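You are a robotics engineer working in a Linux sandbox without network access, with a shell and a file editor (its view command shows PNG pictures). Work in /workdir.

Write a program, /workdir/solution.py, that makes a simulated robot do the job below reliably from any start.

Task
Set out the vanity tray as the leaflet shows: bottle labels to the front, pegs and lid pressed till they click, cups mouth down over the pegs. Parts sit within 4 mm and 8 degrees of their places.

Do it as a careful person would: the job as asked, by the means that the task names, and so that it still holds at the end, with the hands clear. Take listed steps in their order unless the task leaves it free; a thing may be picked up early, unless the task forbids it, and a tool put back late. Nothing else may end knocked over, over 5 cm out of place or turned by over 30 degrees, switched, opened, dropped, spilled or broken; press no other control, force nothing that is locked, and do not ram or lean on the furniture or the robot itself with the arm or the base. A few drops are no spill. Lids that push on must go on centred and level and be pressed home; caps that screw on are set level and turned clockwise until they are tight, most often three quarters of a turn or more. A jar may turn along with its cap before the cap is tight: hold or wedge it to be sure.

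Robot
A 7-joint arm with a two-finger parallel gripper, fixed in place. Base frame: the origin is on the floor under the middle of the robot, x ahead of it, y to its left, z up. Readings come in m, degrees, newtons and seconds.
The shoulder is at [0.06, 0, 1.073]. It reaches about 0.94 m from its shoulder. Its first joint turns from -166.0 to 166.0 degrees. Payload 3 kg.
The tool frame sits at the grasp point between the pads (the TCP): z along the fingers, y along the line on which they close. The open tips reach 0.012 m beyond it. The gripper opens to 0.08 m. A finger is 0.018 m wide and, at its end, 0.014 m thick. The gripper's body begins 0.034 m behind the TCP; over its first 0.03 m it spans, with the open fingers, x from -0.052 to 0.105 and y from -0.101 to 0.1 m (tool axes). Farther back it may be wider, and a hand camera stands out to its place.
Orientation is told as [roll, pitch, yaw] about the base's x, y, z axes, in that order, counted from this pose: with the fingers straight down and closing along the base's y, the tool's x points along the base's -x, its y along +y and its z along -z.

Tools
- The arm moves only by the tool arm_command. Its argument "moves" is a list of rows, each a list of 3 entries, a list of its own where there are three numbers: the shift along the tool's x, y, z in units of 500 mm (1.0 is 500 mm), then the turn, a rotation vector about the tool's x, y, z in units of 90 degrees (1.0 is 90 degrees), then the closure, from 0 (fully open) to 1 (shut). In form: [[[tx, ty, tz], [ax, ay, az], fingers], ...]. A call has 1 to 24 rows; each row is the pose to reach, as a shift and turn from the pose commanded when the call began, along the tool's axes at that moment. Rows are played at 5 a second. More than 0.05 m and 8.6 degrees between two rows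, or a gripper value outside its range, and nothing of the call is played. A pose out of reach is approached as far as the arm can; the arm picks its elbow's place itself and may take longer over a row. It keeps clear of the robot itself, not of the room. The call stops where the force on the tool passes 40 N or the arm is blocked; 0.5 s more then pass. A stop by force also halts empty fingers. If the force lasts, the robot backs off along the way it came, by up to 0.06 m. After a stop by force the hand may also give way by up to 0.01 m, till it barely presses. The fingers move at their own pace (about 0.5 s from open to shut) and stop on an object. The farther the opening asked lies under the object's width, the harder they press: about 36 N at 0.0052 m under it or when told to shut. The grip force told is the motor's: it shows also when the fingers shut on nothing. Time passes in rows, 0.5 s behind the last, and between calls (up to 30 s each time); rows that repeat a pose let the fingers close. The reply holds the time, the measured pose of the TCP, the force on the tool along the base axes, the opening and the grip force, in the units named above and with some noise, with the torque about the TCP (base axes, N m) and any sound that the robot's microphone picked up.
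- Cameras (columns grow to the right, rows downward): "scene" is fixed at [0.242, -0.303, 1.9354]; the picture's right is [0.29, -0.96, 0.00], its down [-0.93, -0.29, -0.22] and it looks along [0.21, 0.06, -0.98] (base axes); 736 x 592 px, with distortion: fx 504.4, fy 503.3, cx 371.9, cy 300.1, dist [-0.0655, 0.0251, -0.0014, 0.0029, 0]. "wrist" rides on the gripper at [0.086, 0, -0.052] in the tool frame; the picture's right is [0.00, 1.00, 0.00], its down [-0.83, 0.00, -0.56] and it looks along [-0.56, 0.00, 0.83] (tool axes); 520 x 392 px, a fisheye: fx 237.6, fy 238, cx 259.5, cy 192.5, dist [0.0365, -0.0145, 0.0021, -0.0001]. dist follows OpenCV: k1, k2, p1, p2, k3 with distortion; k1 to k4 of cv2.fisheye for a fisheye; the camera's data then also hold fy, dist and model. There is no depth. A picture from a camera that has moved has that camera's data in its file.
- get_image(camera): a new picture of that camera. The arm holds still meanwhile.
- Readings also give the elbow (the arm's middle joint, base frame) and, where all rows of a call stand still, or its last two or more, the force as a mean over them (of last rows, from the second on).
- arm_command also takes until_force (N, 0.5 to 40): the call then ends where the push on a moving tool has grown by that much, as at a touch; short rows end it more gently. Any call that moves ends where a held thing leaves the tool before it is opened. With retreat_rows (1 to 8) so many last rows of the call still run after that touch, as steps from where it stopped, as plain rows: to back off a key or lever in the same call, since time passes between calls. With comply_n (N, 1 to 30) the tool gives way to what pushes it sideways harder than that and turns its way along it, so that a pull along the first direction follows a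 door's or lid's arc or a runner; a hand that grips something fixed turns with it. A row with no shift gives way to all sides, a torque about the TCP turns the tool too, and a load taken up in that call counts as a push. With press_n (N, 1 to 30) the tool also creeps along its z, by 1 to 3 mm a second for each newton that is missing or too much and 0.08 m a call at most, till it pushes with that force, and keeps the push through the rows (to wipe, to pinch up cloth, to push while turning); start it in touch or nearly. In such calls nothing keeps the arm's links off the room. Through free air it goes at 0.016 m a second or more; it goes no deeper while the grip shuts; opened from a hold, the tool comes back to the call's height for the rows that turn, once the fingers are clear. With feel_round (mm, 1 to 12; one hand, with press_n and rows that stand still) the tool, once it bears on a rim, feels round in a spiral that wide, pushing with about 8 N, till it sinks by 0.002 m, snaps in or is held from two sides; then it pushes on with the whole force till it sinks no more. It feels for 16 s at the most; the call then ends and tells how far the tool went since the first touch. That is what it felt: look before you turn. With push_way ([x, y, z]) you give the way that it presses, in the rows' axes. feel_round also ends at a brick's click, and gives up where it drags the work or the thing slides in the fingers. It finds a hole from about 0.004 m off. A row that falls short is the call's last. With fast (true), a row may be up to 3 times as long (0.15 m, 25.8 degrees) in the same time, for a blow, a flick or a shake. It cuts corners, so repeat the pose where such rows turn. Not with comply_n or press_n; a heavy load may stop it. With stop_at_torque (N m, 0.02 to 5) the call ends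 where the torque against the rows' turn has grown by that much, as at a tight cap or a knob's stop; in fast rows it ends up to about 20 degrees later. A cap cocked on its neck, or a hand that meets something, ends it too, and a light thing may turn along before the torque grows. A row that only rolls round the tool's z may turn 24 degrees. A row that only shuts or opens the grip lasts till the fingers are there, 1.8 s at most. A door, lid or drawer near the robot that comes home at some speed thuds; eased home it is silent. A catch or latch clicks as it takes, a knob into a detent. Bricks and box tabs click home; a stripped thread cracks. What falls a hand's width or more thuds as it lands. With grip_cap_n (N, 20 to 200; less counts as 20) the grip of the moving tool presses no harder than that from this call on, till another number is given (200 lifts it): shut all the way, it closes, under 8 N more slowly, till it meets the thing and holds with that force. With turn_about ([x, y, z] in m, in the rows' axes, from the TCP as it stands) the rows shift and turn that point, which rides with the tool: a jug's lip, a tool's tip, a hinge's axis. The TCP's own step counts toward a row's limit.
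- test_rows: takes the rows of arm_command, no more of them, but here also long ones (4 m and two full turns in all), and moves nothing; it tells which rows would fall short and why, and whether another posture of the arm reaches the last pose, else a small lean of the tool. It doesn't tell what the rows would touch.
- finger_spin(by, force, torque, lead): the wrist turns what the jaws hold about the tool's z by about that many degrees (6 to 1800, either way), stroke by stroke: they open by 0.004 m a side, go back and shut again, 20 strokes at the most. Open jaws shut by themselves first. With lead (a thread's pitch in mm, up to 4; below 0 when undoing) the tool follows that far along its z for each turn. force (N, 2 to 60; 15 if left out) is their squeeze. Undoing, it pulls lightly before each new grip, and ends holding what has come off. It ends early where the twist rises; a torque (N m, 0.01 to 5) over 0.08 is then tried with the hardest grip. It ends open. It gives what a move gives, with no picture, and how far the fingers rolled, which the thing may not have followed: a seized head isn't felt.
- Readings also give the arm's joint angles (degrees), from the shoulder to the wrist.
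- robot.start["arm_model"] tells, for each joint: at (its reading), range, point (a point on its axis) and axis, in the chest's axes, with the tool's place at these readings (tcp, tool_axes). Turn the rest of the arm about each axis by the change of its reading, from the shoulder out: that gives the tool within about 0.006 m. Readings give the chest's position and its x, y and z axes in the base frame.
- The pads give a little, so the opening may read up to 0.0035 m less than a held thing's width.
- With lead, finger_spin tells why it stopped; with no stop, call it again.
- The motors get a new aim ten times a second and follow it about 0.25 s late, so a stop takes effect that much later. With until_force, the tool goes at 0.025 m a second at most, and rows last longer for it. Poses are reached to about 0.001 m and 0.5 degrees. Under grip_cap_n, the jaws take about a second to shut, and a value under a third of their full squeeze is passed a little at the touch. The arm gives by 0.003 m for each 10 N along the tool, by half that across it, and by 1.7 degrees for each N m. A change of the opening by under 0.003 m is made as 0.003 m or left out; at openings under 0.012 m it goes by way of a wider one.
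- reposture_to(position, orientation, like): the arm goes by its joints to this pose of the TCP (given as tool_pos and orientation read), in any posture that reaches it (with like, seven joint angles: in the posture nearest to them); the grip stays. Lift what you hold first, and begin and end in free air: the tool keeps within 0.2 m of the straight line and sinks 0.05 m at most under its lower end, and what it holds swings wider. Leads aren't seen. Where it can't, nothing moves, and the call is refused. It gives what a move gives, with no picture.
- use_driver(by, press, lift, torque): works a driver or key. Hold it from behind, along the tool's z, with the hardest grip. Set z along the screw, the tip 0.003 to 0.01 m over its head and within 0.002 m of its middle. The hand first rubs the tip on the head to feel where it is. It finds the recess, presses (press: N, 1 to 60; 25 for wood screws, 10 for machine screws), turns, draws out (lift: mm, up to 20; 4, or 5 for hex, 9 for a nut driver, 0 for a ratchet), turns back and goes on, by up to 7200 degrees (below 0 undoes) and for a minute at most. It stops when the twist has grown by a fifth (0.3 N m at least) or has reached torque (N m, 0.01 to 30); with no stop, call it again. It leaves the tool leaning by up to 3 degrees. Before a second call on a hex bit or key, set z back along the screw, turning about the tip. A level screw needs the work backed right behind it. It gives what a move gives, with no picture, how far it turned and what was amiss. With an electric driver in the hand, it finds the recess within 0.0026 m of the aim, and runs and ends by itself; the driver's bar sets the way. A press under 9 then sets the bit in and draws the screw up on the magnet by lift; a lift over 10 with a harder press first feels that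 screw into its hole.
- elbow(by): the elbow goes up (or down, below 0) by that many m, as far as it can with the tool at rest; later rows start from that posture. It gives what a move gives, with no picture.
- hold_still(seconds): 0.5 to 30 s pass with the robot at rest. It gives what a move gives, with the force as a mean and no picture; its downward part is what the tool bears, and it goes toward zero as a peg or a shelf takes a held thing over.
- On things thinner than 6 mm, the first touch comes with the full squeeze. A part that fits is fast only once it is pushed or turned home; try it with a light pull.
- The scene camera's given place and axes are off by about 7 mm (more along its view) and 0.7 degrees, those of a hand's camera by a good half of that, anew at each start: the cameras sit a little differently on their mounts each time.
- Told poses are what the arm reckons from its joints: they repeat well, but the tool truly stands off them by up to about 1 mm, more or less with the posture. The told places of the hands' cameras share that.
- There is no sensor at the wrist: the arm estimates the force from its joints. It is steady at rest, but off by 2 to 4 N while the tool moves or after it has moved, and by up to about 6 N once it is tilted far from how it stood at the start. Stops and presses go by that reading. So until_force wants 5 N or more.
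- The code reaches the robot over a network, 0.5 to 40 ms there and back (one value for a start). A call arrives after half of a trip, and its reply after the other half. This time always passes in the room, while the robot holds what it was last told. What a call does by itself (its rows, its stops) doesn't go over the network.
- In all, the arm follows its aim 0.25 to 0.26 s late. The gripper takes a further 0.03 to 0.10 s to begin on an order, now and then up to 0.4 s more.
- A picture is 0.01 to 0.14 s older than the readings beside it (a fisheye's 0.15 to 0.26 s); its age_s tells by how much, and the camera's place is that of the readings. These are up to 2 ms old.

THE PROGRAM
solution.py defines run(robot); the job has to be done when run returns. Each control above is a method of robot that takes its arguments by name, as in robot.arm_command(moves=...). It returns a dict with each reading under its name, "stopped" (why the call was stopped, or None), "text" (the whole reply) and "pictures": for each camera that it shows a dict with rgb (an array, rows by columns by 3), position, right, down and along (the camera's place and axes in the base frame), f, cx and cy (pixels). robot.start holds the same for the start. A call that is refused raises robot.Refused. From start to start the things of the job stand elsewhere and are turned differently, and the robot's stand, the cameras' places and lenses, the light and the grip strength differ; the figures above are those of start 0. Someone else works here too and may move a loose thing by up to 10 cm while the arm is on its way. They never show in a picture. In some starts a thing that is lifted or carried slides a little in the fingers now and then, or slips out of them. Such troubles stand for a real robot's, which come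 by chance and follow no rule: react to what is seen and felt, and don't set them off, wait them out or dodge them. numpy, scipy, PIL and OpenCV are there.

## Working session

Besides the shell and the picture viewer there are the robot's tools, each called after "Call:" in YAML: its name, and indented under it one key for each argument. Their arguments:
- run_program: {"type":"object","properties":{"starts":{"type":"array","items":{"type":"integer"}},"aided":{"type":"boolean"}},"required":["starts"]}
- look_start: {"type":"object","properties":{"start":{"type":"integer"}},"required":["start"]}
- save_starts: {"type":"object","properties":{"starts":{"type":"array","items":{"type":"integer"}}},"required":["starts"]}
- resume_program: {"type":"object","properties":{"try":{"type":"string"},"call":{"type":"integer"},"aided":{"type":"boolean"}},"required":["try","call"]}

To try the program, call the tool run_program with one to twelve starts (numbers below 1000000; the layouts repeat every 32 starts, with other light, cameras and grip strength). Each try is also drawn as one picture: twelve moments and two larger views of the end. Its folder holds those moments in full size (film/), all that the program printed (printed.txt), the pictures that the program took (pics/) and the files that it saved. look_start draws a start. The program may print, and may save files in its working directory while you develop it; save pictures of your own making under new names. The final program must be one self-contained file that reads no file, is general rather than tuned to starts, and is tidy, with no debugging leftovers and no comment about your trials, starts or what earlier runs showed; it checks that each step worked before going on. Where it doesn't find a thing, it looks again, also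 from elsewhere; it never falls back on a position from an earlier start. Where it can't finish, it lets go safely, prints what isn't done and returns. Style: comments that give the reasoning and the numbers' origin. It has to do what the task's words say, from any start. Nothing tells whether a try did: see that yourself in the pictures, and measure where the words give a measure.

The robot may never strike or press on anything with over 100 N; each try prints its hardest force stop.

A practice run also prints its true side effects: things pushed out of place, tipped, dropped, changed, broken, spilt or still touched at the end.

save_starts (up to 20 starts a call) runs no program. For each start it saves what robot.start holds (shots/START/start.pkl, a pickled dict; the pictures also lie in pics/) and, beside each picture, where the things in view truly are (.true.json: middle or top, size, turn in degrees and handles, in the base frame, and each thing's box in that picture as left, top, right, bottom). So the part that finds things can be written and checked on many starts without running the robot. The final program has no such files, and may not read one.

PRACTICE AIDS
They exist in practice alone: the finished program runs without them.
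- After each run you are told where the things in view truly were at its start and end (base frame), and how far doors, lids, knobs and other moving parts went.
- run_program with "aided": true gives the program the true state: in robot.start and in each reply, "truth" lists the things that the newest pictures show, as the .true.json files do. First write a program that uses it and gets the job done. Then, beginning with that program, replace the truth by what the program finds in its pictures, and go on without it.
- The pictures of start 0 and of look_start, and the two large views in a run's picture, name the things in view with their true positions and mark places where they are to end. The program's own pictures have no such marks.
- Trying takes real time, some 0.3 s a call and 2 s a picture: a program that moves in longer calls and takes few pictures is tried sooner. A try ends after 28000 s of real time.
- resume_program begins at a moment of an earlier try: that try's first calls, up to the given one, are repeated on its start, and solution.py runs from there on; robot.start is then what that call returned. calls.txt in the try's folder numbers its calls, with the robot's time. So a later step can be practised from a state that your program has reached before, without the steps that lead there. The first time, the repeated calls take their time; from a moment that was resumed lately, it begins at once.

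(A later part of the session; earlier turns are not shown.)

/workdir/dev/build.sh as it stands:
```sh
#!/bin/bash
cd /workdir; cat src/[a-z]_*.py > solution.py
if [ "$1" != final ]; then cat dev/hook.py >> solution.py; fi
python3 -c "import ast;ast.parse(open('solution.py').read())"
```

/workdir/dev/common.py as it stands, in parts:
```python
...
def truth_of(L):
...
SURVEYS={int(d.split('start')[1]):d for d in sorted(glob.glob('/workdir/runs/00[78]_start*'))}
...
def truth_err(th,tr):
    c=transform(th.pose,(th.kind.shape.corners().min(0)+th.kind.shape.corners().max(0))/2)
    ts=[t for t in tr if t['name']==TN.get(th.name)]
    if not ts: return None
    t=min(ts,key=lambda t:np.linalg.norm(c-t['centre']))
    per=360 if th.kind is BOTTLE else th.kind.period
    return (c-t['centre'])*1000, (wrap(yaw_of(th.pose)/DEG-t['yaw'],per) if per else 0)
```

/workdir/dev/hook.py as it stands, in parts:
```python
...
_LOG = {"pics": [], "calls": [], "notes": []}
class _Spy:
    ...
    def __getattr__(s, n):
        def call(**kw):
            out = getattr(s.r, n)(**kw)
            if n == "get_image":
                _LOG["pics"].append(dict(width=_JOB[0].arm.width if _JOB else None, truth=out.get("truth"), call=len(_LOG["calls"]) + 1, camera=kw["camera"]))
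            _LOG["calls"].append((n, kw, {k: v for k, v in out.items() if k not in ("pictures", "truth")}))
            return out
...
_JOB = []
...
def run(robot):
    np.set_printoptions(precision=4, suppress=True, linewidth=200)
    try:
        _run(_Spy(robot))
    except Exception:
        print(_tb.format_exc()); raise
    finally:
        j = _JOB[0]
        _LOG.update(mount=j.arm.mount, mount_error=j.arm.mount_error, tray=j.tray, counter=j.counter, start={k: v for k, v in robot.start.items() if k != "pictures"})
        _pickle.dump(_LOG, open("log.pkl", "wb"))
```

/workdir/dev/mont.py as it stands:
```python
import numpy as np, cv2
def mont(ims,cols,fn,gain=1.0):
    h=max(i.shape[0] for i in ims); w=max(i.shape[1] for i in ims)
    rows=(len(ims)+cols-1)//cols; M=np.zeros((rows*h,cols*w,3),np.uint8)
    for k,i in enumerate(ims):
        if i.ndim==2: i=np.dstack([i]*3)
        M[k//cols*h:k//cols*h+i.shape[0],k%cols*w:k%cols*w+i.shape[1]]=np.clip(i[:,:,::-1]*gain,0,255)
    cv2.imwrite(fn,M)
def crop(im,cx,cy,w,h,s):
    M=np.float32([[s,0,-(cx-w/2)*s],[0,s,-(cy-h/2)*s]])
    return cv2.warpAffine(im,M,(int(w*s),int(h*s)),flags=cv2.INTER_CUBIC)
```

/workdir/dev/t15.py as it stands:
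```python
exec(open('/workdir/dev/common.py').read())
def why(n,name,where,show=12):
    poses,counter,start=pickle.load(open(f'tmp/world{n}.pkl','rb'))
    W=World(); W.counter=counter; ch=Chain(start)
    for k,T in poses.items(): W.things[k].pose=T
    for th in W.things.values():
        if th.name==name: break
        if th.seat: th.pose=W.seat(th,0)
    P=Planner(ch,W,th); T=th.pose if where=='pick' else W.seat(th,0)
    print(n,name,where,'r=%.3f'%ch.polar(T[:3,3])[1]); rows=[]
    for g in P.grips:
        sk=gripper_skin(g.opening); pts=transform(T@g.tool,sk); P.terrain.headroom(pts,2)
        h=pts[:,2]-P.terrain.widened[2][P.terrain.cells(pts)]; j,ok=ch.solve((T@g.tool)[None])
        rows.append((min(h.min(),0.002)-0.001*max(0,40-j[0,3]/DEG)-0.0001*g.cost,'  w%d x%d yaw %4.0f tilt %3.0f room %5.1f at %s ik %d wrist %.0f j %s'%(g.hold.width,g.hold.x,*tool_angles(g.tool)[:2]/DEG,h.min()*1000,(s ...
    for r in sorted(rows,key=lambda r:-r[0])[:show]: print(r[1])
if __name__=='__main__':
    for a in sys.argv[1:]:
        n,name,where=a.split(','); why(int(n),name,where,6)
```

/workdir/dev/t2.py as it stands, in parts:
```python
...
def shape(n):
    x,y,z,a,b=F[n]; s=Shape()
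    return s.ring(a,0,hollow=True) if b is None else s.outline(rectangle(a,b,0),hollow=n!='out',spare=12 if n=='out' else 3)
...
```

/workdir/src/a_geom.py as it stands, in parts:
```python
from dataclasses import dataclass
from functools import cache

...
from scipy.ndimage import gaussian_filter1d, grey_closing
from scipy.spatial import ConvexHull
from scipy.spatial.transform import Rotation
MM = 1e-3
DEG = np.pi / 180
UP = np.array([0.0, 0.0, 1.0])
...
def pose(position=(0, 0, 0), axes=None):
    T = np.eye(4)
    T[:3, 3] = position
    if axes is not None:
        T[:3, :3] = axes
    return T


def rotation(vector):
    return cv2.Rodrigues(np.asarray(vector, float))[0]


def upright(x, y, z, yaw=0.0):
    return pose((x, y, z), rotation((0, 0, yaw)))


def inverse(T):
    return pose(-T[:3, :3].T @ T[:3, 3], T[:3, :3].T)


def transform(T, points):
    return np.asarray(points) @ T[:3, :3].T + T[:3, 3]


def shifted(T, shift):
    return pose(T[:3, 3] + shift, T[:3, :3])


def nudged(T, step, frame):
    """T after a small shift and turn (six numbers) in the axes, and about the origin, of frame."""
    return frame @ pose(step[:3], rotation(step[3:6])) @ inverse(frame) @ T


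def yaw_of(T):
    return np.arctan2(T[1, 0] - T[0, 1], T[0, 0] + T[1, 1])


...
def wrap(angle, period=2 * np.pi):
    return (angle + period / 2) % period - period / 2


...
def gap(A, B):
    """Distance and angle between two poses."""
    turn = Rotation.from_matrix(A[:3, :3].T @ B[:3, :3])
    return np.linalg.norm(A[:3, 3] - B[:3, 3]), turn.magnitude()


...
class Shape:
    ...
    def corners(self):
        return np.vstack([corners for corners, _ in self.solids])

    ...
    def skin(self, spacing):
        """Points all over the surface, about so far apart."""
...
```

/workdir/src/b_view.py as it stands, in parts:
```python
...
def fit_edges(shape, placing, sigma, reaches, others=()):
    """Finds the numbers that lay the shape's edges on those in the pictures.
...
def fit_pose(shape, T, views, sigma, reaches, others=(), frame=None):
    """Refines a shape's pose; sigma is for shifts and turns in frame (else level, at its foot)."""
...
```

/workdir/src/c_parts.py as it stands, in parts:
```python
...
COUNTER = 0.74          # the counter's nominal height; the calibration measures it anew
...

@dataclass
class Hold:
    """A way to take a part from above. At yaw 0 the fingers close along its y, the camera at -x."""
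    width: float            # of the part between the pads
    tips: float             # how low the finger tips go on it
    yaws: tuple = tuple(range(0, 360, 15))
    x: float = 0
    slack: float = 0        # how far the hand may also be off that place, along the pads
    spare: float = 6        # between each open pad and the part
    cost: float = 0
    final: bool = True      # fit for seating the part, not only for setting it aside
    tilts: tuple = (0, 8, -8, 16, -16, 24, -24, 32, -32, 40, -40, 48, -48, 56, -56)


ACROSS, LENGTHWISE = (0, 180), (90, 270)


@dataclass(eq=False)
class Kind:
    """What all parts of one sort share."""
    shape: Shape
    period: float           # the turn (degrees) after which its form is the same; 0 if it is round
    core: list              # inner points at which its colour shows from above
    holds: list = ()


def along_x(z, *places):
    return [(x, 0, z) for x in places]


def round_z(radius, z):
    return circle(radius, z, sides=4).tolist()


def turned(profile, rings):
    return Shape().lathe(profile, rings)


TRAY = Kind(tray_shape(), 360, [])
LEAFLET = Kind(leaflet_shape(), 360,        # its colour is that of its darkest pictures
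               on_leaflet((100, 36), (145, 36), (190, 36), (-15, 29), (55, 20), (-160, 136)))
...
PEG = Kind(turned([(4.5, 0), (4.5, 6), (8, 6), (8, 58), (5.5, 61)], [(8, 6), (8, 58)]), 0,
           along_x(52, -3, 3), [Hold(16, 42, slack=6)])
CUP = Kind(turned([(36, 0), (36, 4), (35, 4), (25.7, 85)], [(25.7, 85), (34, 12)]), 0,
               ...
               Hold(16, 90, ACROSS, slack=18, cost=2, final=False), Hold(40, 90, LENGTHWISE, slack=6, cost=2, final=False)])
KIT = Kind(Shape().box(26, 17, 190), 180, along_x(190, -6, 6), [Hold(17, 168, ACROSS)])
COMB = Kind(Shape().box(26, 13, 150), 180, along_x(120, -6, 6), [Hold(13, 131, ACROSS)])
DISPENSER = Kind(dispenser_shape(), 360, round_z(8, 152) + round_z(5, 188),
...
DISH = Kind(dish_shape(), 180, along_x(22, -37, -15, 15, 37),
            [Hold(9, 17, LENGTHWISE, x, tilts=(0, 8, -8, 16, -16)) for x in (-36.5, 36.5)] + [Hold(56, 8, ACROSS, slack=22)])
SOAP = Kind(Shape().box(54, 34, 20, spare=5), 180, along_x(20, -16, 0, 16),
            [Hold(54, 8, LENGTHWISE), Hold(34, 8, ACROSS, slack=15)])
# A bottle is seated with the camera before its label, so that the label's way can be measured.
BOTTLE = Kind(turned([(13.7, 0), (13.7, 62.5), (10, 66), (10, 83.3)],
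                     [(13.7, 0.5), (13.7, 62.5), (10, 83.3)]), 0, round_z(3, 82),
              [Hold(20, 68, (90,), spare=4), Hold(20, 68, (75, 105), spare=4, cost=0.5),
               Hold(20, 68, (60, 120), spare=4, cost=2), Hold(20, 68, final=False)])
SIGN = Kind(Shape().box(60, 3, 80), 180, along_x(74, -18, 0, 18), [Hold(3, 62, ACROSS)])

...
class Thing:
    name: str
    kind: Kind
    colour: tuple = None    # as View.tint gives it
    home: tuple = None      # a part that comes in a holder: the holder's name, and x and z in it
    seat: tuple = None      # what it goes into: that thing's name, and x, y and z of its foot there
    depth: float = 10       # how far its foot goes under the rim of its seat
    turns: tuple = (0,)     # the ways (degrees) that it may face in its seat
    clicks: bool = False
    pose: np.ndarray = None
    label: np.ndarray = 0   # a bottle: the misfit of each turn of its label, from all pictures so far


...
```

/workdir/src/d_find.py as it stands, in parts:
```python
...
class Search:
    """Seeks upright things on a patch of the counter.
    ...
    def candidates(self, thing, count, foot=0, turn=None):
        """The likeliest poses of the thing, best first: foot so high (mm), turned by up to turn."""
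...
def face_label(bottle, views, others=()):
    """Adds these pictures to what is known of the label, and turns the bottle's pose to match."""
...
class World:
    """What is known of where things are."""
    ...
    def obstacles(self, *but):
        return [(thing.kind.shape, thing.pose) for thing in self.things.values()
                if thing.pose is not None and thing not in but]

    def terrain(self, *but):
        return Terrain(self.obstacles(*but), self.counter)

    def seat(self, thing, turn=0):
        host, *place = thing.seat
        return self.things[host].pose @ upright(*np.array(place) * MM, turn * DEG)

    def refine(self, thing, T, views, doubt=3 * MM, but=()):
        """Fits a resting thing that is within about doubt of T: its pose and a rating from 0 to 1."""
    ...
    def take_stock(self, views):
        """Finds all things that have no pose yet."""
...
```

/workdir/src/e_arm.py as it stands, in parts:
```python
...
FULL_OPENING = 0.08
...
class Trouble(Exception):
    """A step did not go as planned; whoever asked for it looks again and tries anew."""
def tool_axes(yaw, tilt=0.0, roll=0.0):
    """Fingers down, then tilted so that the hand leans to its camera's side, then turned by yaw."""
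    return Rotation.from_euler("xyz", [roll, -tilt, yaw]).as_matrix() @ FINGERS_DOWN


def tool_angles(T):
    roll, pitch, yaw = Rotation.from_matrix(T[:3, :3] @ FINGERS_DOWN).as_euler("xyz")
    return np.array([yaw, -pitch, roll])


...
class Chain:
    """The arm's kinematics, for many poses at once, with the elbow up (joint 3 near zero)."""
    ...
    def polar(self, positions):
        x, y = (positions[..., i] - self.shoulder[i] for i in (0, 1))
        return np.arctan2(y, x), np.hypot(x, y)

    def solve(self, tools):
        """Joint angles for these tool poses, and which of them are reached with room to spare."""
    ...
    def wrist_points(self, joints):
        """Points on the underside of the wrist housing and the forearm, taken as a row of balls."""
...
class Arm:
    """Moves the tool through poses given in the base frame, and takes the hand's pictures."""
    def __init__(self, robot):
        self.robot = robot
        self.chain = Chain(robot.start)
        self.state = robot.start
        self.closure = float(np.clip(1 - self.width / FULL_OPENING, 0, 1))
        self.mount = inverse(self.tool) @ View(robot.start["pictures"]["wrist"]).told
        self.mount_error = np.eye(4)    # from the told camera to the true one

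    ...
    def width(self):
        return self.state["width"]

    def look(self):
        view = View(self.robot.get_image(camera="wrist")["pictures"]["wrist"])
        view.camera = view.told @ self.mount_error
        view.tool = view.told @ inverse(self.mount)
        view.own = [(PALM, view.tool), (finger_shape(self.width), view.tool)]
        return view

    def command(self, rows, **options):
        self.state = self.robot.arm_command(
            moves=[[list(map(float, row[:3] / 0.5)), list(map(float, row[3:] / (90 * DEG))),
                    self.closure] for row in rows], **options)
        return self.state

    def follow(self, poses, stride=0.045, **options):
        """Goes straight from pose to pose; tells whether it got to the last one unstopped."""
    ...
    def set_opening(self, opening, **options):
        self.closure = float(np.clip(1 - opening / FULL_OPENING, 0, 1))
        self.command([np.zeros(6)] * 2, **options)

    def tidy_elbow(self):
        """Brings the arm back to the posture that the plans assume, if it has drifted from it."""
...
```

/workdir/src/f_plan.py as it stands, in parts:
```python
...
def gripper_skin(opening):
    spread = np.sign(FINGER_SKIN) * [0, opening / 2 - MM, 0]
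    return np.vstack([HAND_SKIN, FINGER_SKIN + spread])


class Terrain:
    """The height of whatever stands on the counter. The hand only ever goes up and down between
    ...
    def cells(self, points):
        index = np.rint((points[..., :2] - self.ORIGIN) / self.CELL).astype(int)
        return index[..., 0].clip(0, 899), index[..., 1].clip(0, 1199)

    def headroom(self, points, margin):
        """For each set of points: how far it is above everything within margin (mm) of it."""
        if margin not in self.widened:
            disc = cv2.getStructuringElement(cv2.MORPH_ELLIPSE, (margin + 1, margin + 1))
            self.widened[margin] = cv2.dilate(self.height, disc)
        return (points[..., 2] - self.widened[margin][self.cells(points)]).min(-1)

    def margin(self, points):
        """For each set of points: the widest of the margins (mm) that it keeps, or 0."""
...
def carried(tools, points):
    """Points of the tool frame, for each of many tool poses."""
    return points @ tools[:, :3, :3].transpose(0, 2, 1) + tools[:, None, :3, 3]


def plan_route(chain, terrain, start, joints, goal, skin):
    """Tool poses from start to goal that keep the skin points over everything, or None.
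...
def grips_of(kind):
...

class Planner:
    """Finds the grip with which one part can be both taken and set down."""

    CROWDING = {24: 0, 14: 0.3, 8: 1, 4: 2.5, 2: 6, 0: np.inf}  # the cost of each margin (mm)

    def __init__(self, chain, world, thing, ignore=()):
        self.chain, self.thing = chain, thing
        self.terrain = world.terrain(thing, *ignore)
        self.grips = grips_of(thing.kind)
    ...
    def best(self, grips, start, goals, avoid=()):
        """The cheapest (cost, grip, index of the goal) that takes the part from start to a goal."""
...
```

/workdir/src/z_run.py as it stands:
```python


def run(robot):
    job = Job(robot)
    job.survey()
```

```bash
cd /workdir; sed -i 's/rows.append((min(h.min(),0.002)-0.001\*max(0,40-j\[0,3\]\/DEG)-0.0001\*g.cost,/rows.append((-g.cost-100*(g.hold.width==34)-100*(tool_angles(g.tool)[0]<0) if name=="soap" else min(h.min(),0.002)-0.001*max(0,40-j[0,3]\/DEG)-0.0001*g.cost,/' dev/t15.py; python3 dev/t15.py 11,soap,place 3,soap,place 3,dish,place | cut -c1-150
```

```text
11 soap place r=0.465
  w54 x0 yaw   90 tilt  -0 room -110.5 at [-55.  10. -42.] ik 1 wrist 115 j [ 40.  21.  -0. 143.  -0.  16.  -5.]
  w54 x0 yaw   90 tilt   8 room -15.9 at [ 99.   0. -35.] ik 1 wrist 108 j [ 39.  21.   1. 147.   5.   4. -10.]
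  w54 x0 yaw   90 tilt  -8 room -117.4 at [-55.  10. -42.] ik 1 wrist 148 j [ 40.  22.  -0. 137.  -2.  28.  -4.]
  w54 x0 yaw   90 tilt  16 room -29.6 at [ 99.  16. -35.] ik 1 wrist 108 j [ 34.  22.   5. 151.  -0.  -9.  -7.]
  w54 x0 yaw   90 tilt -16 room -125.3 at [-55.  10. -42.] ik 1 wrist 182 j [ 40.  24.  -0. 132.  -2.  40.  -3.]
  w54 x0 yaw   90 tilt  24 room -43.6 at [ 99.  16. -35.] ik 1 wrist 108 j [ 34.  25.   4. 153.  -5. -22.  -4.]
3 soap place r=0.396
  w54 x0 yaw   90 tilt  -0 room -110.5 at [-55.  10. -42.] ik 1 wrist 197 j [ -5.  15.   0. 155.   0.  10.  -5.]
  w54 x0 yaw   90 tilt   8 room   1.5 at [ 9. 38. 12.] ik 1 wrist 185 j [ -8.  16.   3. 159.   3.  -3.  -8.]
  w54 x0 yaw   90 tilt  -8 room -117.4 at [-55.  10. -42.] ik 1 wrist 182 j [ -5.  15.  -0. 150.  -2.  22.  -3.]
  w54 x0 yaw   90 tilt  16 room   1.5 at [ 9. 38. 12.] ik 1 wrist 167 j [ -9.  18.   2. 162.  -5. -17.  -2.]
  w54 x0 yaw   90 tilt -16 room -125.3 at [-55.  10. -42.] ik 1 wrist 182 j [ -5.  17.  -0. 145.  -2.  34.  -3.]
  w54 x0 yaw   90 tilt  24 room   1.5 at [ 9. 38. 12.] ik 0 wrist 147 j [ -9.  23.   2. 164.  -5. -31.  -3.]
3 dish place r=0.396
  w9 x-36 yaw   90 tilt  -0 room   6.5 at [  6. -15.  12.] ik 1 wrist 190 j [  0.  16.   0. 155.   0.   9.   0.]
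  w9 x36 yaw   90 tilt  -0 room   6.5 at [  6. -22.  12.] ik 1 wrist 132 j [-10.  17.   0. 154.   0.   9. -10.]
  w9 x-36 yaw   90 tilt   8 room   6.5 at [ 9. 15. 12.] ik 1 wrist 177 j [  1.  17.  -0. 159.  -0.  -4.   0.]
  w9 x36 yaw   90 tilt   8 room   6.5 at [ 9. 22. 12.] ik 1 wrist 119 j [-16.  18.   6. 158.   5.  -3. -15.]
  w9 x-36 yaw   90 tilt  16 room   6.5 at [ 9. 15. 12.] ik 1 wrist 100 j [  1.  20.  -0. 162.   0. -18.   0.]
  w9 x36 yaw   90 tilt  16 room   6.5 at [ 9. 22. 12.] ik 1 wrist 121 j [-18.  20.   4. 161.  -8. -17.  -6.]
```

```bash
cd /workdir; python3 - <<'E'
s=open('src/c_parts.py').read()
s=s.replace("Hold(54, 8, LENGTHWISE)","Hold(54, 8, LENGTHWISE, slack=7)").replace("LENGTHWISE, x, tilts","LENGTHWISE, x, slack=7, tilts")
s=s.replace("    holds: list = ()\n","    holds: list = ()\n    stands: bool = True     # whether it can be set aside on the bare counter\n")
s=s.replace("[Hold(16, 42, slack=6)])","[Hold(16, 42, slack=6)], stands=False)").replace("[Hold(17, 168, ACROSS)])","[Hold(17, 168, ACROSS)], stands=False)").replace("[Hold(13, 131, ACROSS)])","[Hold(13, 131, ACROSS)], stands=False)").replace("[Hold(3, 62, ACROSS)])","[Hold(3, 62, ACROSS)], stands=False)")
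s=s.replace("    pose: np.ndarray = None\n","    pose: np.ndarray = None\n    seated: bool = False\n")
open('src/c_parts.py','w').write(s)

s=open('src/f_plan.py').read()
a=s.index('class Planner')
s=s[:a]+'''@dataclass
class Move:
    """One carry: into the seat, facing so (turn), or else aside, to stand at spot."""
    cost: float
    thing: Thing = None
    grip: Grip = None
    turn: float = None
    spot: np.ndarray = None


NO_MOVE = Move(np.inf)


class Planner:
    """Weighs the ways in which one part can be taken and set down. A cost of 1 is about as bad as
    a hand tilted by 18 degrees or passing within 8 mm of something."""

    CROWDING = {24: 0, 14: 0.3, 8: 1, 4: 2.5, 2: 6, 0: np.inf}  # the cost of each margin (mm)

    def __init__(self, chain, world, thing, ignore=()):
        self.chain, self.world, self.thing = chain, world, thing
        self.terrain = world.terrain(thing, *ignore)
        self.grips = [grip for grip in grips_of(thing.kind) if grip not in thing.failed]
        self.seats = [world.seat(thing, turn) for turn in thing.turns]

    def costs(self, grips, poses):
        """How awkward each grip is with the part at each pose; inf where it can't be done."""
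        costs = np.full((len(grips), len(poses)), np.inf)
        tools = (np.array(poses) @ np.reshape([grip.tool for grip in grips], (-1, 1, 4, 4))).reshape(-1, 4, 4)
        openings = np.repeat([grip.opening for grip in grips], len(poses))
        for opening in set(openings):
            # Round parts bring the hand to the same pose in many ways.
            index = np.flatnonzero(openings == opening)
            _, first, same = np.unique(tools[index].round(4) + 0.0, axis=0,
                                       return_index=True, return_inverse=True)
            batches = np.array_split(tools[index[first]], len(first) // 200 + 1)
            costs.flat[index] = np.concatenate([self.tool_costs(b, opening) for b in batches])[same.ravel()]
        return costs

    def tool_costs(self, tools, opening):
        margins = self.terrain.margin(carried(tools, gripper_skin(opening)))
        costs = np.array([self.CROWDING[margin] for margin in margins], float)
        free = np.flatnonzero(np.isfinite(costs))
        if len(free):
            joints, reached = self.chain.solve(tools[free])
            wrist = self.chain.wrist_points(joints)
            costs[free[~reached | (self.terrain.headroom(wrist, 8) < 4 * MM)]] = np.inf
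            # Corrections need room in the joints: mind a nearly stretched or tightly folded elbow.
            elbow = joints[:, 3] / DEG
            costs[free] += (np.maximum(0, 52 - elbow) / 9) ** 2 + np.maximum(0, elbow - 150) / 4
        return costs

    def own_costs(self, T):
        """Each grip's own cost; inf if with the part at T the hand would meet the part itself."""
        itself = Terrain([(self.thing.kind.shape, T)], 0)
        return np.array([grip.cost if itself.headroom(transform(T @ grip.tool, gripper_skin(grip.opening)), 2) > 0
                         else np.inf for grip in self.grips])

    @cached_property
    def taking(self):
        return self.costs(self.grips, [self.thing.pose])[:, 0] + self.own_costs(self.thing.pose)

    @cached_property
    def seating(self):
        costs = np.full((len(self.grips), len(self.seats)), np.inf)
        final = np.flatnonzero([grip.hold.final for grip in self.grips])
        costs[final] = self.costs([self.grips[i] for i in final], self.seats)
        return costs

    def load(self, grip):
        """The skin of the hand with the part in it."""
        part = transform(inverse(grip.tool), self.thing.kind.shape.skin(7 * MM))
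        return np.vstack([gripper_skin(grip.opening), part])

    def cheapest(self, costs, grips, goals):
        """Of a table of costs by grip and goal, the least one for which there is a way, too."""
        for i, j in np.stack(np.unravel_index(costs.argsort(None, kind="stable")[:12], costs.shape), 1):
            start, goal = self.thing.pose @ grips[i].tool, goals[j] @ grips[i].tool
            if np.isfinite(costs[i, j]) and plan_route(self.chain, self.terrain, start, self.chain.solve(start[None])[0][0],
                                                       goal, self.load(grips[i])):
                return costs[i, j], grips[i], j
        return np.inf, None, 0

    def direct(self):
        cost, grip, j = self.cheapest(self.taking[:, None] + self.seating, self.grips, self.seats)
        return Move(cost, self.thing, grip, turn=self.thing.turns[j])

    def aside(self, places):
        """To one of these places, turned so that the part can be seated from there."""
        if not self.thing.kind.stands or not len(places):
            return NO_MOVE
        spots = [upright(*place, self.world.counter, yaw) for place in places for yaw in np.arange(12) * 30 * DEG]
        onward = self.seating.min(1) + self.own_costs(spots[0])
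        first, second = self.taking.argsort()[:8], onward.argsort()[:8]
        # If the seat is hemmed in for now, any turn will do.
        later = np.minimum((self.costs([self.grips[i] for i in second], spots) + onward[second, None]).min(0), 20)
        grips = [self.grips[i] for i in first]
        cost, grip, j = self.cheapest(self.taking[first, None] + self.costs(grips, spots) + later, grips, spots)
        return Move(cost, self.thing, grip, spot=spots[j])

    def free_places(self, shun=()):
        """Roomy places within easy reach, where the counter is sure to be: amid the things as found."""
        size = np.linalg.norm(self.thing.kind.shape.corners()[:, :2], axis=1).max()
        places = np.mgrid[-0.2:1:0.015, -1:1:0.015].reshape(2, -1).T
        places = places[self.world.extent.find_simplex(places) >= 0]
        low, tall = (cv2.distanceTransform((self.terrain.height < self.world.counter + height).astype(np.uint8),
                                           cv2.DIST_L2, 3)[self.terrain.cells(places)] * Terrain.CELL
                     for height in (2 * MM, 40 * MM))
        merit = np.minimum(tall, 0.12) - 0.5 * np.maximum(np.abs(self.chain.polar(places)[1] - 0.57) - 0.1, 0)
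        for point in shun:
            merit -= np.maximum(0.22 - np.linalg.norm(places - point[:2], axis=1), 0)
        merit[low < size + 12 * MM] = -np.inf
        chosen = []
        while len(chosen) < 4 and np.isfinite(merit.max()):
            chosen.append(places[merit.argmax()])
            merit[np.linalg.norm(places - chosen[-1], axis=1) < 0.09] = -np.inf
        return chosen

    def ease(self):
        return self.taking.min() + self.seating.min()


def next_move(chain, world, thing):
    """The next carry on the way to having this part seated: straight there if that is easy enough,
    else to a place where it can be taken anew, or else of another part that is in the way."""
    planner = Planner(chain, world, thing)
    move = planner.direct()
    if move.cost < 8:
        return move
    if np.isfinite(planner.ease()):
        move = min(move, planner.aside(planner.free_places()), key=lambda m: m.cost + 4 * (m.spot is not None))
    if move.cost < 14:
        return move
    ends = [thing.pose[:3, 3], planner.seats[0][:3, 3]]
    loose = [other for other in world.things.values() if other is not thing and other.seat
             and other.pose is not None and not other.seated and other.kind.stands]
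    # Imagine all loose parts gone, then put back those that do no harm, the farthest first.
    loose.sort(key=lambda other: -np.linalg.norm(other.pose[:3, 3] - ends, axis=1).min())
    limit = Planner(chain, world, thing, loose).ease() + 3
    for other in list(loose) if planner.ease() > limit else []:
        rest = [each for each in loose if each is not other]
        if Planner(chain, world, thing, rest).ease() <= limit:
            loose = rest
    for other in reversed(loose) if planner.ease() > limit else []:
        clearing = Planner(chain, world, other)
        cleared = clearing.aside(clearing.free_places(shun=ends))
        if np.isfinite(cleared.cost):
            return cleared
    return move
'''
open('src/f_plan.py','w').write(s)
s=open('src/a_geom.py').read()
s=s.replace("import cache","import cache, cached_property").replace("import ConvexHull","import ConvexHull, Delaunay")
open('src/a_geom.py','w').write(s)
s=open('src/c_parts.py').read()
s=s.replace("    seated: bool = False\n","    seated: bool = False\n    failed: tuple = ()      # the grips that the arm turned out not to manage\n")
open('src/c_parts.py','w').write(s)
E
cat > dev/t14.py <<'E'
exec(open('/workdir/dev/common.py').read())
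for n in map(int,sys.argv[1:]):
    poses,counter,start=pickle.load(open(f'tmp/world{n}.pkl','rb')); t0=time.time()
    W=World(); W.counter=counter; ch=Chain(start); out=[]
    tr=truth_of(pickle.load(open(SURVEYS[n]+'/log.pkl','rb')))
    for k,T in poses.items():
        th=W.things[k]; th.pose=T
        if th.kind is BOTTLE: th.pose=T@upright(0,0,0,-truth_err(th,tr)[1]*DEG)
    W.extent=Delaunay([t.pose[:2,3] for t in W.things.values()])
    for th in W.things.values():
        if not th.seat: continue
        for k in range(5):
            m=next_move(ch,W,th)
            if m.grip is None: out.append('%s NONE'%th.name); th.pose=W.seat(th,0); break
            if m.spot is not None:
                out.append('[%s: %s aside %.1f t%.0f]'%(th.name,m.thing.name,m.cost,tool_angles(m.grip.tool)[1]/DEG)); m.thing.pose=m.spot; continue
            if m.cost>6.6 or k: out.append('%s %.1f t%.0f'%(th.name,m.cost,tool_angles(m.grip.tool)[1]/DEG))
            th.pose=W.seat(th,m.turn); break
        th.seated=True
    print(n,'%.0fs'%(time.time()-t0),'; '.join(out))
E
export OMP_NUM_THREADS=1; (python3 dev/t14.py 0 1 2 3 4 5 > tmp/o1 & python3 dev/t14.py 6 7 8 9 10 11 >tmp/o2; wait) 2>&1 | tail; cat tmp/o1 tmp/o2
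```

```text
0 8s 
1 9s [caddy: caddy aside 9.4 t-48]; caddy 0.0 t-0; [soap: soap aside 4.4 t-8]; soap 1.8 t16
2 9s right peg 11.8 t-40
3 9s comb 6.8 t-40; soap NONE; body lotion 7.8 t40
4 9s [soap: soap aside 4.1 t-24]; soap 1.8 t16
5 9s [soap: soap aside 4.0 t-24]; soap 1.8 t16
6 9s conditioner 7.8 t16
7 10s caddy NONE; [pink carton: pink carton aside 5.7 t-16]; pink carton 0.3 t-0; [soap: soap aside 5.9 t-24]; soap 1.8 t16
8 9s [caddy: caddy aside 7.4 t32]; caddy 0.0 t-0; soap 8.0 t16
9 9s [pink carton: pink carton aside 10.7 t32]; pink carton 0.3 t-0
10 9s [soap: soap aside 2.1 t-8]; soap 1.8 t16
11 11s [soap: conditioner aside 1.1 t-16]; [soap: soap aside 6.1 t-8]; soap 2.0 t16
```

```bash
cd /workdir; cat > src/g_job.py <<'E'


# ----------------------------------------------------------------------------------------------
# The job
# ----------------------------------------------------------------------------------------------

class Job:
    def __init__(self, robot):
        self.arm = Arm(robot)
        self.world = World()
        self.holding = None     # the thing in the fingers ...
        self.held = None        # ... and its pose in the tool frame

    # Getting about ---------------------------------------------------------------------------

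    def travel(self, goal):
        arm = self.arm
        skin = gripper_skin(max(arm.width, arm.opening))
        if self.holding:
            skin = np.vstack([skin, transform(self.held, self.holding.kind.shape.skin(7 * MM))])
        route = plan_route(arm.chain, self.world.terrain(self.holding), arm.tool, arm.joints, goal, skin)
        if route is None:
            raise Trouble("there is no way to get there")
        if not arm.follow(route):
            raise Trouble(f"the arm did not get there ({arm.state['stopped']})")

    def fly(self, position, yaw, tilt):
        """Takes a picture from high over everything; yaw counts from the bearing."""
        arm = self.arm
        bearing, radius = arm.chain.polar(np.array(position))
        for radius in np.clip(radius, 0.40, 0.74) + np.array([0, -0.05, 0.05, -0.1, 0.1, -0.16]):
            place = arm.chain.shoulder[:2] + radius * np.array([np.cos(bearing), np.sin(bearing)])
            goal = pose([*place, position[2]], tool_axes(bearing + yaw, tilt))
            route = plan_route(arm.chain, self.world.terrain(), arm.tool, arm.joints, goal, gripper_skin(arm.width))
            if route:
                arm.follow(route)
                arm.tidy_elbow()
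                break
        return arm.look()

    def lower(self, poses, force=6):
        """Goes gently through these poses till it touches; tells how far it stopped short."""
        arm = self.arm
        for _ in range(4):
            before = arm.tool
            # The force reading jumps by some newtons as the arm sets off, so a stop is a touch
            # only if a second try gets no farther.
            if arm.follow(poses, stride=4 * MM, until_force=force) or gap(before, arm.tool)[0] < 0.8 * MM:
                break
            note("   touch", arm.state["stopped"], round(1000 * (arm.tool[2, 3] - poses[-1][2, 3]), 1), arm.state["ft_force"])
            poses = poses[-1:]
        return arm.tool[2, 3] - poses[-1][2, 3]

    # Surveying -------------------------------------------------------------------------------

    def find_tray(self):
        self.arm.follow([shifted(self.arm.tool, (1.12 - self.arm.tool[2, 3]) * UP)])
        tray = self.world.tray
        for bearing in np.radians([20, -20, 55, -55, 0]):
            out = np.array([np.cos(bearing), np.sin(bearing)])
            view = self.fly((*(self.arm.chain.shoulder[:2] + 0.52 * out), 1.14), 0, -10 * DEG)
            search = Search([view], upright(*0.5 * out, COUNTER, bearing), (1.0, 1.2), 5 * MM)
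            for T in search.candidates(tray, 3):
                T, fit = fit_pose(TRAY.shape, T, [view], [0.01, 0.01, 0.01, 0.01, 0.01, 0.05], (5, 3, 2))
                if fit.support > 0.6 and fit.count > 250:
                    tray.pose = upright(*T[:2, 3], COUNTER, yaw_of(T))
                    return view
        raise Trouble("the tray is nowhere to be seen")

    def calibrate(self, views):
        """Finds how the hand camera really sits, and the tray, from pictures taken all round it."""
        def placing(step):
            error = pose(step[:3], rotation(step[3:6]))
            tray = nudged(start, step[6:], pose(start[:3, 3]))
            return [(view, view.told @ error, tray) for view in views]

        start = self.world.tray.pose
        # The mount is off by about 4 mm and 0.4 degrees; the tray lies flat on the counter.
        sigma = [5 * MM] * 3 + [0.5 * DEG] * 3 + [0.01, 0.01, 2 * MM, 0, 0, 2 * DEG]
        fit = fit_edges(TRAY.shape, placing, sigma, (12, 9, 6, 4, 3, 2, 2))
        self.arm.mount_error = pose(fit.step[:3], rotation(fit.step[3:6]))
        self.world.tray.pose = placing(fit.step)[0][2]
        self.world.counter = self.world.tray.pose[2, 3]
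        for view in views:
            view.camera = view.told @ self.arm.mount_error
        return fit

    def survey(self):
        views = [self.find_tray()]
        tray = self.world.tray
        over = transform(tray.pose, (0, -0.04, 0.29))
        views += [self.fly(over, yaw * DEG, tilt * DEG) for yaw, tilt in ((-85, 0), (0, 18), (0, -25), (90, 0), (175, 0))]
        self.calibrate(views)
        for x, y, yaw, tilt in [(0.44, 0, 175, -22), (0.22, 0.02, 175, -22), (-0.2, 0.1, 175, -22), (-0.42, 0.08, 175, -22),
                                (-0.44, -0.12, 0, -15), (-0.22, -0.16, 0, -15), (0.2, -0.16, 0, -15), (0.44, -0.14, 0, -15)]:
            views.append(self.fly(transform(tray.pose, (x, y, 0.34)), yaw * DEG, tilt * DEG))
        self.world.take_stock(views)
        self.world.extent = Delaunay([thing.pose[:2, 3] for thing in self.world.things.values() if thing.pose is not None])

    def relocate(self, thing, view):
        """Seeks a thing that is not where it was."""
        world, last = self.world, thing.pose
        views = [view]
        for yaw in (0, 180, 90):
            views.append(self.fly((*last[:2, 3], world.counter + 0.3), yaw * DEG, -20 * DEG))
            search = Search(views, upright(*last[:2, 3], world.counter), (0.36, 0.36), 2 * MM, world.obstacles(thing))
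            T, rating = world.best(thing, search.candidates(thing, 6, foot=(last[2, 3] - world.counter) / MM), views)
            note("   relocate", thing.name, rating, T is not None and (T[:3, 3] - last[:3, 3]) * 1000)
            if rating > 0.35:
                thing.pose, thing.label = T, 0
                return
        raise Trouble(f"the {thing.name} is lost")

    # Taking ----------------------------------------------------------------------------------

    def over(self, thing, tool):
        """The tool raised till its finger tips are clear of the thing's top."""
        top = transform(thing.pose, thing.kind.shape.corners())[:, 2].max()
        return shifted(tool, max(top + 0.03 - tool[2, 3], 0.02) * UP)

    def approach(self, move):
        """Hovers over the part and looks; tells whether it is as the move was planned for."""
        thing, world, planned = move.thing, self.world, move.thing.pose
        self.arm.opening = move.grip.opening
        self.travel(self.over(thing, planned @ move.grip.tool))
        view = self.arm.look()
        T, rating = world.refine(thing, planned, [view])
        note(f"  hover {thing.name} rating {rating:.2f} shift", 1000 * (T[:3, 3] - planned[:3, 3]), round(wrap(yaw_of(T) - yaw_of(planned)) / DEG, 1))
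        if rating < FOUND:
            self.relocate(thing, view)
            return False
        thing.pose = T
        if thing.kind is BOTTLE:
            face_label(thing, [view], world.obstacles(thing))
        distance, angle = gap(planned, thing.pose)
        return distance < 4 * MM and angle < 7 * DEG

    def take(self, move):
        thing, arm, grip = move.thing, self.arm, move.grip
        tool = thing.pose @ grip.tool
        short = self.lower([shifted(tool, (arm.tool[2, 3] - tool[2, 3]) * UP), tool], force=8)
        if short > 3 * MM:
            raise Trouble("the hand met something on its way down")
        arm.set_opening(0)
        note(f"  grip short {short * 1000:.1f} width {arm.width * 1000:.1f} of {grip.hold.width} force {arm.state['gripper_force']}")
        # The pads give, and so the opening reads up to 3.5 mm under the width.
        if not -5 < arm.width / MM - grip.hold.width < 3:
            raise Trouble("the fingers did not close on it")
        self.holding, self.held = thing, inverse(arm.tool) @ thing.pose
        view = arm.look()
        T, fit = fit_pose(thing.kind.shape, thing.pose, [view], [MM, MM, 0.3 * MM, 0.5 * DEG, 0.5 * DEG, 2 * DEG],
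                          (5, 3, 2, 2), self.world.obstacles(thing))
        note(f"  closed support {fit.support:.2f} n {fit.count}", 1000 * fit.step[:3], fit.step[3:] / DEG)
        self.held = inverse(view.tool) @ T

    def gauge(self, view):
        """Finds how the part sits in the fingers now."""
        thing = self.holding
        sigma = [1.5 * MM, 0.5 * MM, 1.5 * MM, 1 * DEG, 2 * DEG, 1 * DEG]
        T, fit = fit_pose(thing.kind.shape, view.tool @ self.held, [view], sigma, (8, 5, 3, 2, 2),
                          self.world.obstacles(thing), frame=view.tool)
        note(f"  gauge support {fit.support:.2f} n {fit.count}", 1000 * fit.step[:3], fit.step[3:] / DEG, "foot", 1000 * (T[:3, 3] - (view.tool @ self.held)[:3, 3]))
        thing.pose = T
        if thing.kind is BOTTLE:
            thing.label = 0
            face_label(thing, [view])
            note("  label", round(wrap(yaw_of(thing.pose) - yaw_of(T)) / DEG))
        self.held = inverse(view.tool) @ thing.pose

    # Setting down ----------------------------------------------------------------------------

    def clear_of(self, tool, room):
        """The tool raised till the part that it holds is so far over all that is under it."""
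        part = transform(tool @ self.held, self.holding.kind.shape.skin(7 * MM))
        return shifted(tool, (room - self.world.terrain(self.holding).headroom(part, 2)) * UP)

    def release(self, move):
        thing, arm = self.holding, self.arm
        thing.pose = arm.tool @ self.held
        arm.set_opening(move.grip.opening)
        self.holding = None
        arm.follow([self.over(thing, arm.tool)], stride=0.012)

    def set_aside(self, move):
        self.travel(self.clear_of(move.spot @ inverse(self.held), 0.015))
        self.gauge(self.arm.look())
        goal = move.spot @ inverse(self.held)
        self.lower([shifted(goal, 0.01 * UP), shifted(goal, -3 * MM * UP)])
        self.release(move)
        move.thing.pose = move.spot

    def seat(self, move):
        thing, arm, world = move.thing, self.arm, self.world
        host = world.things[thing.seat[0]]

        def aim(height):
            return shifted(world.seat(thing, move.turn) @ inverse(self.held), height * UP)

        def check():
            view = arm.look()
            self.gauge(view)
            T, rating = world.refine(host, host.pose, [view], 1.5 * MM)
            note(f"  host {rating:.2f}", 1000 * (T[:3, 3] - host.pose[:3, 3]), "error", 1000 * (thing.pose[:3, 3] - (T @ inverse(host.pose) @ world.seat(thing))[:3, 3]))
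            host.pose = T

        rim = thing.depth * MM
        self.travel(self.clear_of(aim(0), 0.015))
        check()
        arm.follow([aim(arm.tool[2, 3] - aim(0)[2, 3]), aim(rim + 4 * MM)], stride=0.012)
        check()
        short = self.lower([aim(rim + 3 * MM), aim(-3 * MM)]) - 3 * MM
        note(f"  lowered short {short * 1000:.1f} of {thing.depth}")
        if thing.clicks or short > rim - 2.5 * MM:
            down = arm.tool[:3, :3].T @ -UP
            state = arm.command([np.zeros(6)] * 3, press_n=22 if thing.clicks else 8, feel_round=3, push_way=down.tolist())
            note("  felt", state["stopped"], state["text"][:700])
            note(f"  now short {(arm.tool[2, 3] - aim(0)[2, 3]) * 1000:.1f}")
        self.release(move)
        view = arm.look()
        seat = world.seat(thing, move.turn)
        T, fit = fit_pose(thing.kind.shape, seat, [view], [1.5 * MM, 1.5 * MM, 3 * MM, 1.5 * DEG, 1.5 * DEG, 3 * DEG], (6, 4, 2, 2), world.obstacles(thing))
        note(f"  check support {fit.support:.2f} n {fit.count}", 1000 * fit.step[:3], fit.step[3:] / DEG)
        thing.pose, thing.seated = seat, True

    def see_to(self, thing):
        for _ in range(8):
            if thing.seated:
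                return
            move = next_move(self.arm.chain, self.world, thing)
            if move.grip is None:
                raise Trouble(f"there is no way to take the {thing.name}")
            note(move.thing.name, "aside" if move.spot is not None else "seat", "cost %.1f" % move.cost, "width", move.grip.hold.width, "angles", (tool_angles(move.grip.tool) / DEG).round(), "call", len(_LOG["calls"]))
            if self.approach(move):
                self.take(move)
                self.seat(move) if move.spot is None else self.set_aside(move)

    def work(self):
        self.survey()
        for thing in self.world.things.values():
            if thing.seat:
                self.see_to(thing)
E
python3 - <<'E'
s=open('src/e_arm.py').read()
s=s.replace("        self.closure = float(np.clip(1 - self.width / FULL_OPENING, 0, 1))\n","        self.opening = self.width       # what the fingers are asked for with the next rows\n")
s=s.replace("                    self.closure] for row in rows]","                    float(np.clip(1 - self.opening / FULL_OPENING, 0, 1))] for row in rows]")
s=s.replace("        self.closure = float(np.clip(1 - opening / FULL_OPENING, 0, 1))\n","        self.opening = opening\n")
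open('src/e_arm.py','w').write(s)
s=open('dev/hook.py').read()
s=s.replace("tray=j.tray, counter=j.counter","tray=j.world.tray.pose, counter=j.world.counter")
s=s.replace('''camera=kw["camera"]))''','''camera=kw["camera"],
                    poses={k: t.pose for k, t in _JOB[0].world.things.items()}, holding=_JOB[0].holding and _JOB[0].holding.name, held=_JOB[0].held))''')
s=s.replace("precision=4","precision=1")
s+='''
_NOTES = []
def note(*w):
    _NOTES.append(" ".join(str(x) for x in w)); open("notes.txt", "w").write("\\n".join(_NOTES) + "\\n")
'''
open('dev/hook.py','w').write(s)
E
printf '\n\ndef run(robot):\n    Job(robot).work()\n' > src/z_run.py; dev/build.sh
```

```text
(no output)
```

Call:
run_program:
  starts: [0]
  aided: true

```text
start 0: the program crashed; ended at 157 s after 71 calls; force stops 0; side effects: vt cup1 broken; vt cup1 is still touched; picture: runs/009_start0/film.png
truly, at the start (base frame, m): hand wash dispenser middle [0.822, -0.07, 0.835], turned 38.0 degrees; amenity caddy middle [0.399, 0.023, 0.771], turned 1.0 degrees; shower cap carton middle [0.369, 0.271, 0.79], turned -90.0 degrees; cotton bud carton middle [0.351, -0.246, 0.79], turned 107.0 degrees; teal dental kit middle [0.62, 0.16, 0.84], turned 0.0 degrees; comb carton middle [0.58, 0.16, 0.82], turned 0.0 degrees; orange dental kit middle [0.546, 0.16, 0.84], turned 0.0 degrees; welcome sign middle [0.383, 0.159, 0.785], turned 0.0 degrees; rinse cup middle [0.461, -0.554, 0.782], turned 105.0 degrees; rinse cup middle [0.647, -0.588, 0.782], turned -101.0 degrees; shampoo miniature middle [0.414, -0.238, 0.781], turned -107.0 degrees; conditioner miniature middle [0.308, -0.427, 0.781], turned 100.0 degrees; shower gel miniature middle [0.427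, -0.67, 0.781], turned 20.0 degrees; body lotion miniature middle [0.403, -0.399, 0.781], turned -169.0 degrees; china soap dish middle [0.56, 0.312, 0.751], turned -91.0 degrees; lavender soap middle [0.324, -0.078, 0.75], turned 82.0 degrees
truly, at the end (base frame, m): hand wash dispenser middle [0.822, -0.07, 0.835], turned 38.0 degrees; amenity caddy middle [0.399, 0.023, 0.771], turned 1.0 degrees; shower cap carton middle [0.369, 0.271, 0.79], turned -90.0 degrees; teal dental kit middle [0.62, 0.16, 0.84], turned 0.0 degrees; comb carton middle [0.58, 0.16, 0.82], turned 0.0 degrees; orange dental kit middle [0.546, 0.16, 0.84], turned 0.0 degrees; welcome sign middle [0.383, 0.159, 0.785], turned 0.0 degrees; rinse cup middle [0.461, -0.554, 0.782], turned 105.0 degrees; rinse cup middle [0.649, -0.587, 0.783], turned -100.0 degrees; conditioner miniature middle [0.308, -0.427, 0.781], turned 100.0 degrees; shower gel miniature middle [0.427, -0.67, 0.781], turned 20.0 degrees; body lotion miniature middle [0.403, -0.399, 0.781], turned -169.0 degrees; china soap dish middle [0.56, 0.312, 0.751], turned -91.0 degrees; cotton pad jar middle [0.49, -0.753, 0.768], turned 97.0 degrees; cup peg middle [0.573, -0.437, 0.764], turned 126.0 degrees; wooden jar lid middle [0.353, -0.524, 0.753], turned -78.0 degrees
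Traceback (most recent call last):
  File "solution.py", line 1542, in run
    _run(_Spy(robot))
    ~~~~^^^^^^^^^^^^^
  File "solution.py", line 1516, in run
    Job(robot).work()
    ~~~~~~~~~~~~~~~^^
  File "solution.py", line 1512, in work
    self.see_to(thing)
    ~~~~~~~~~~~^^^^^^^
  File "solution.py", line 1505, in see_to
    self.take(move)
    ~~~~~~~~~^^^^^^
  File "solution.py", line 1419, in take
    raise Trouble("the fingers did not close on it")
<run_path>.Trouble: the fingers did not close on it

Traceback (most recent call last):
  File "solution.py", line 1542, in run
    _run(_Spy(robot))
    ~~~~^^^^^^^^^^^^^
  File "solution.py", line 1516, in run
    Job(robot).work()
    ~~~~~~~~~~~~~~~^^
  File "solution.py", line 1512, in work
    self.see_to(thing)
    ~~~~~~~~~~~^^^^^^^
  File "solution.py", line 1505, in see_to
    self.take(move)
    ~~~~~~~~~^^^^^^
  File "solution.py", line 1419, in take
    raise Trouble("the fingers did not close on it")
<run_path>.Trouble: the fingers did not close on it
```

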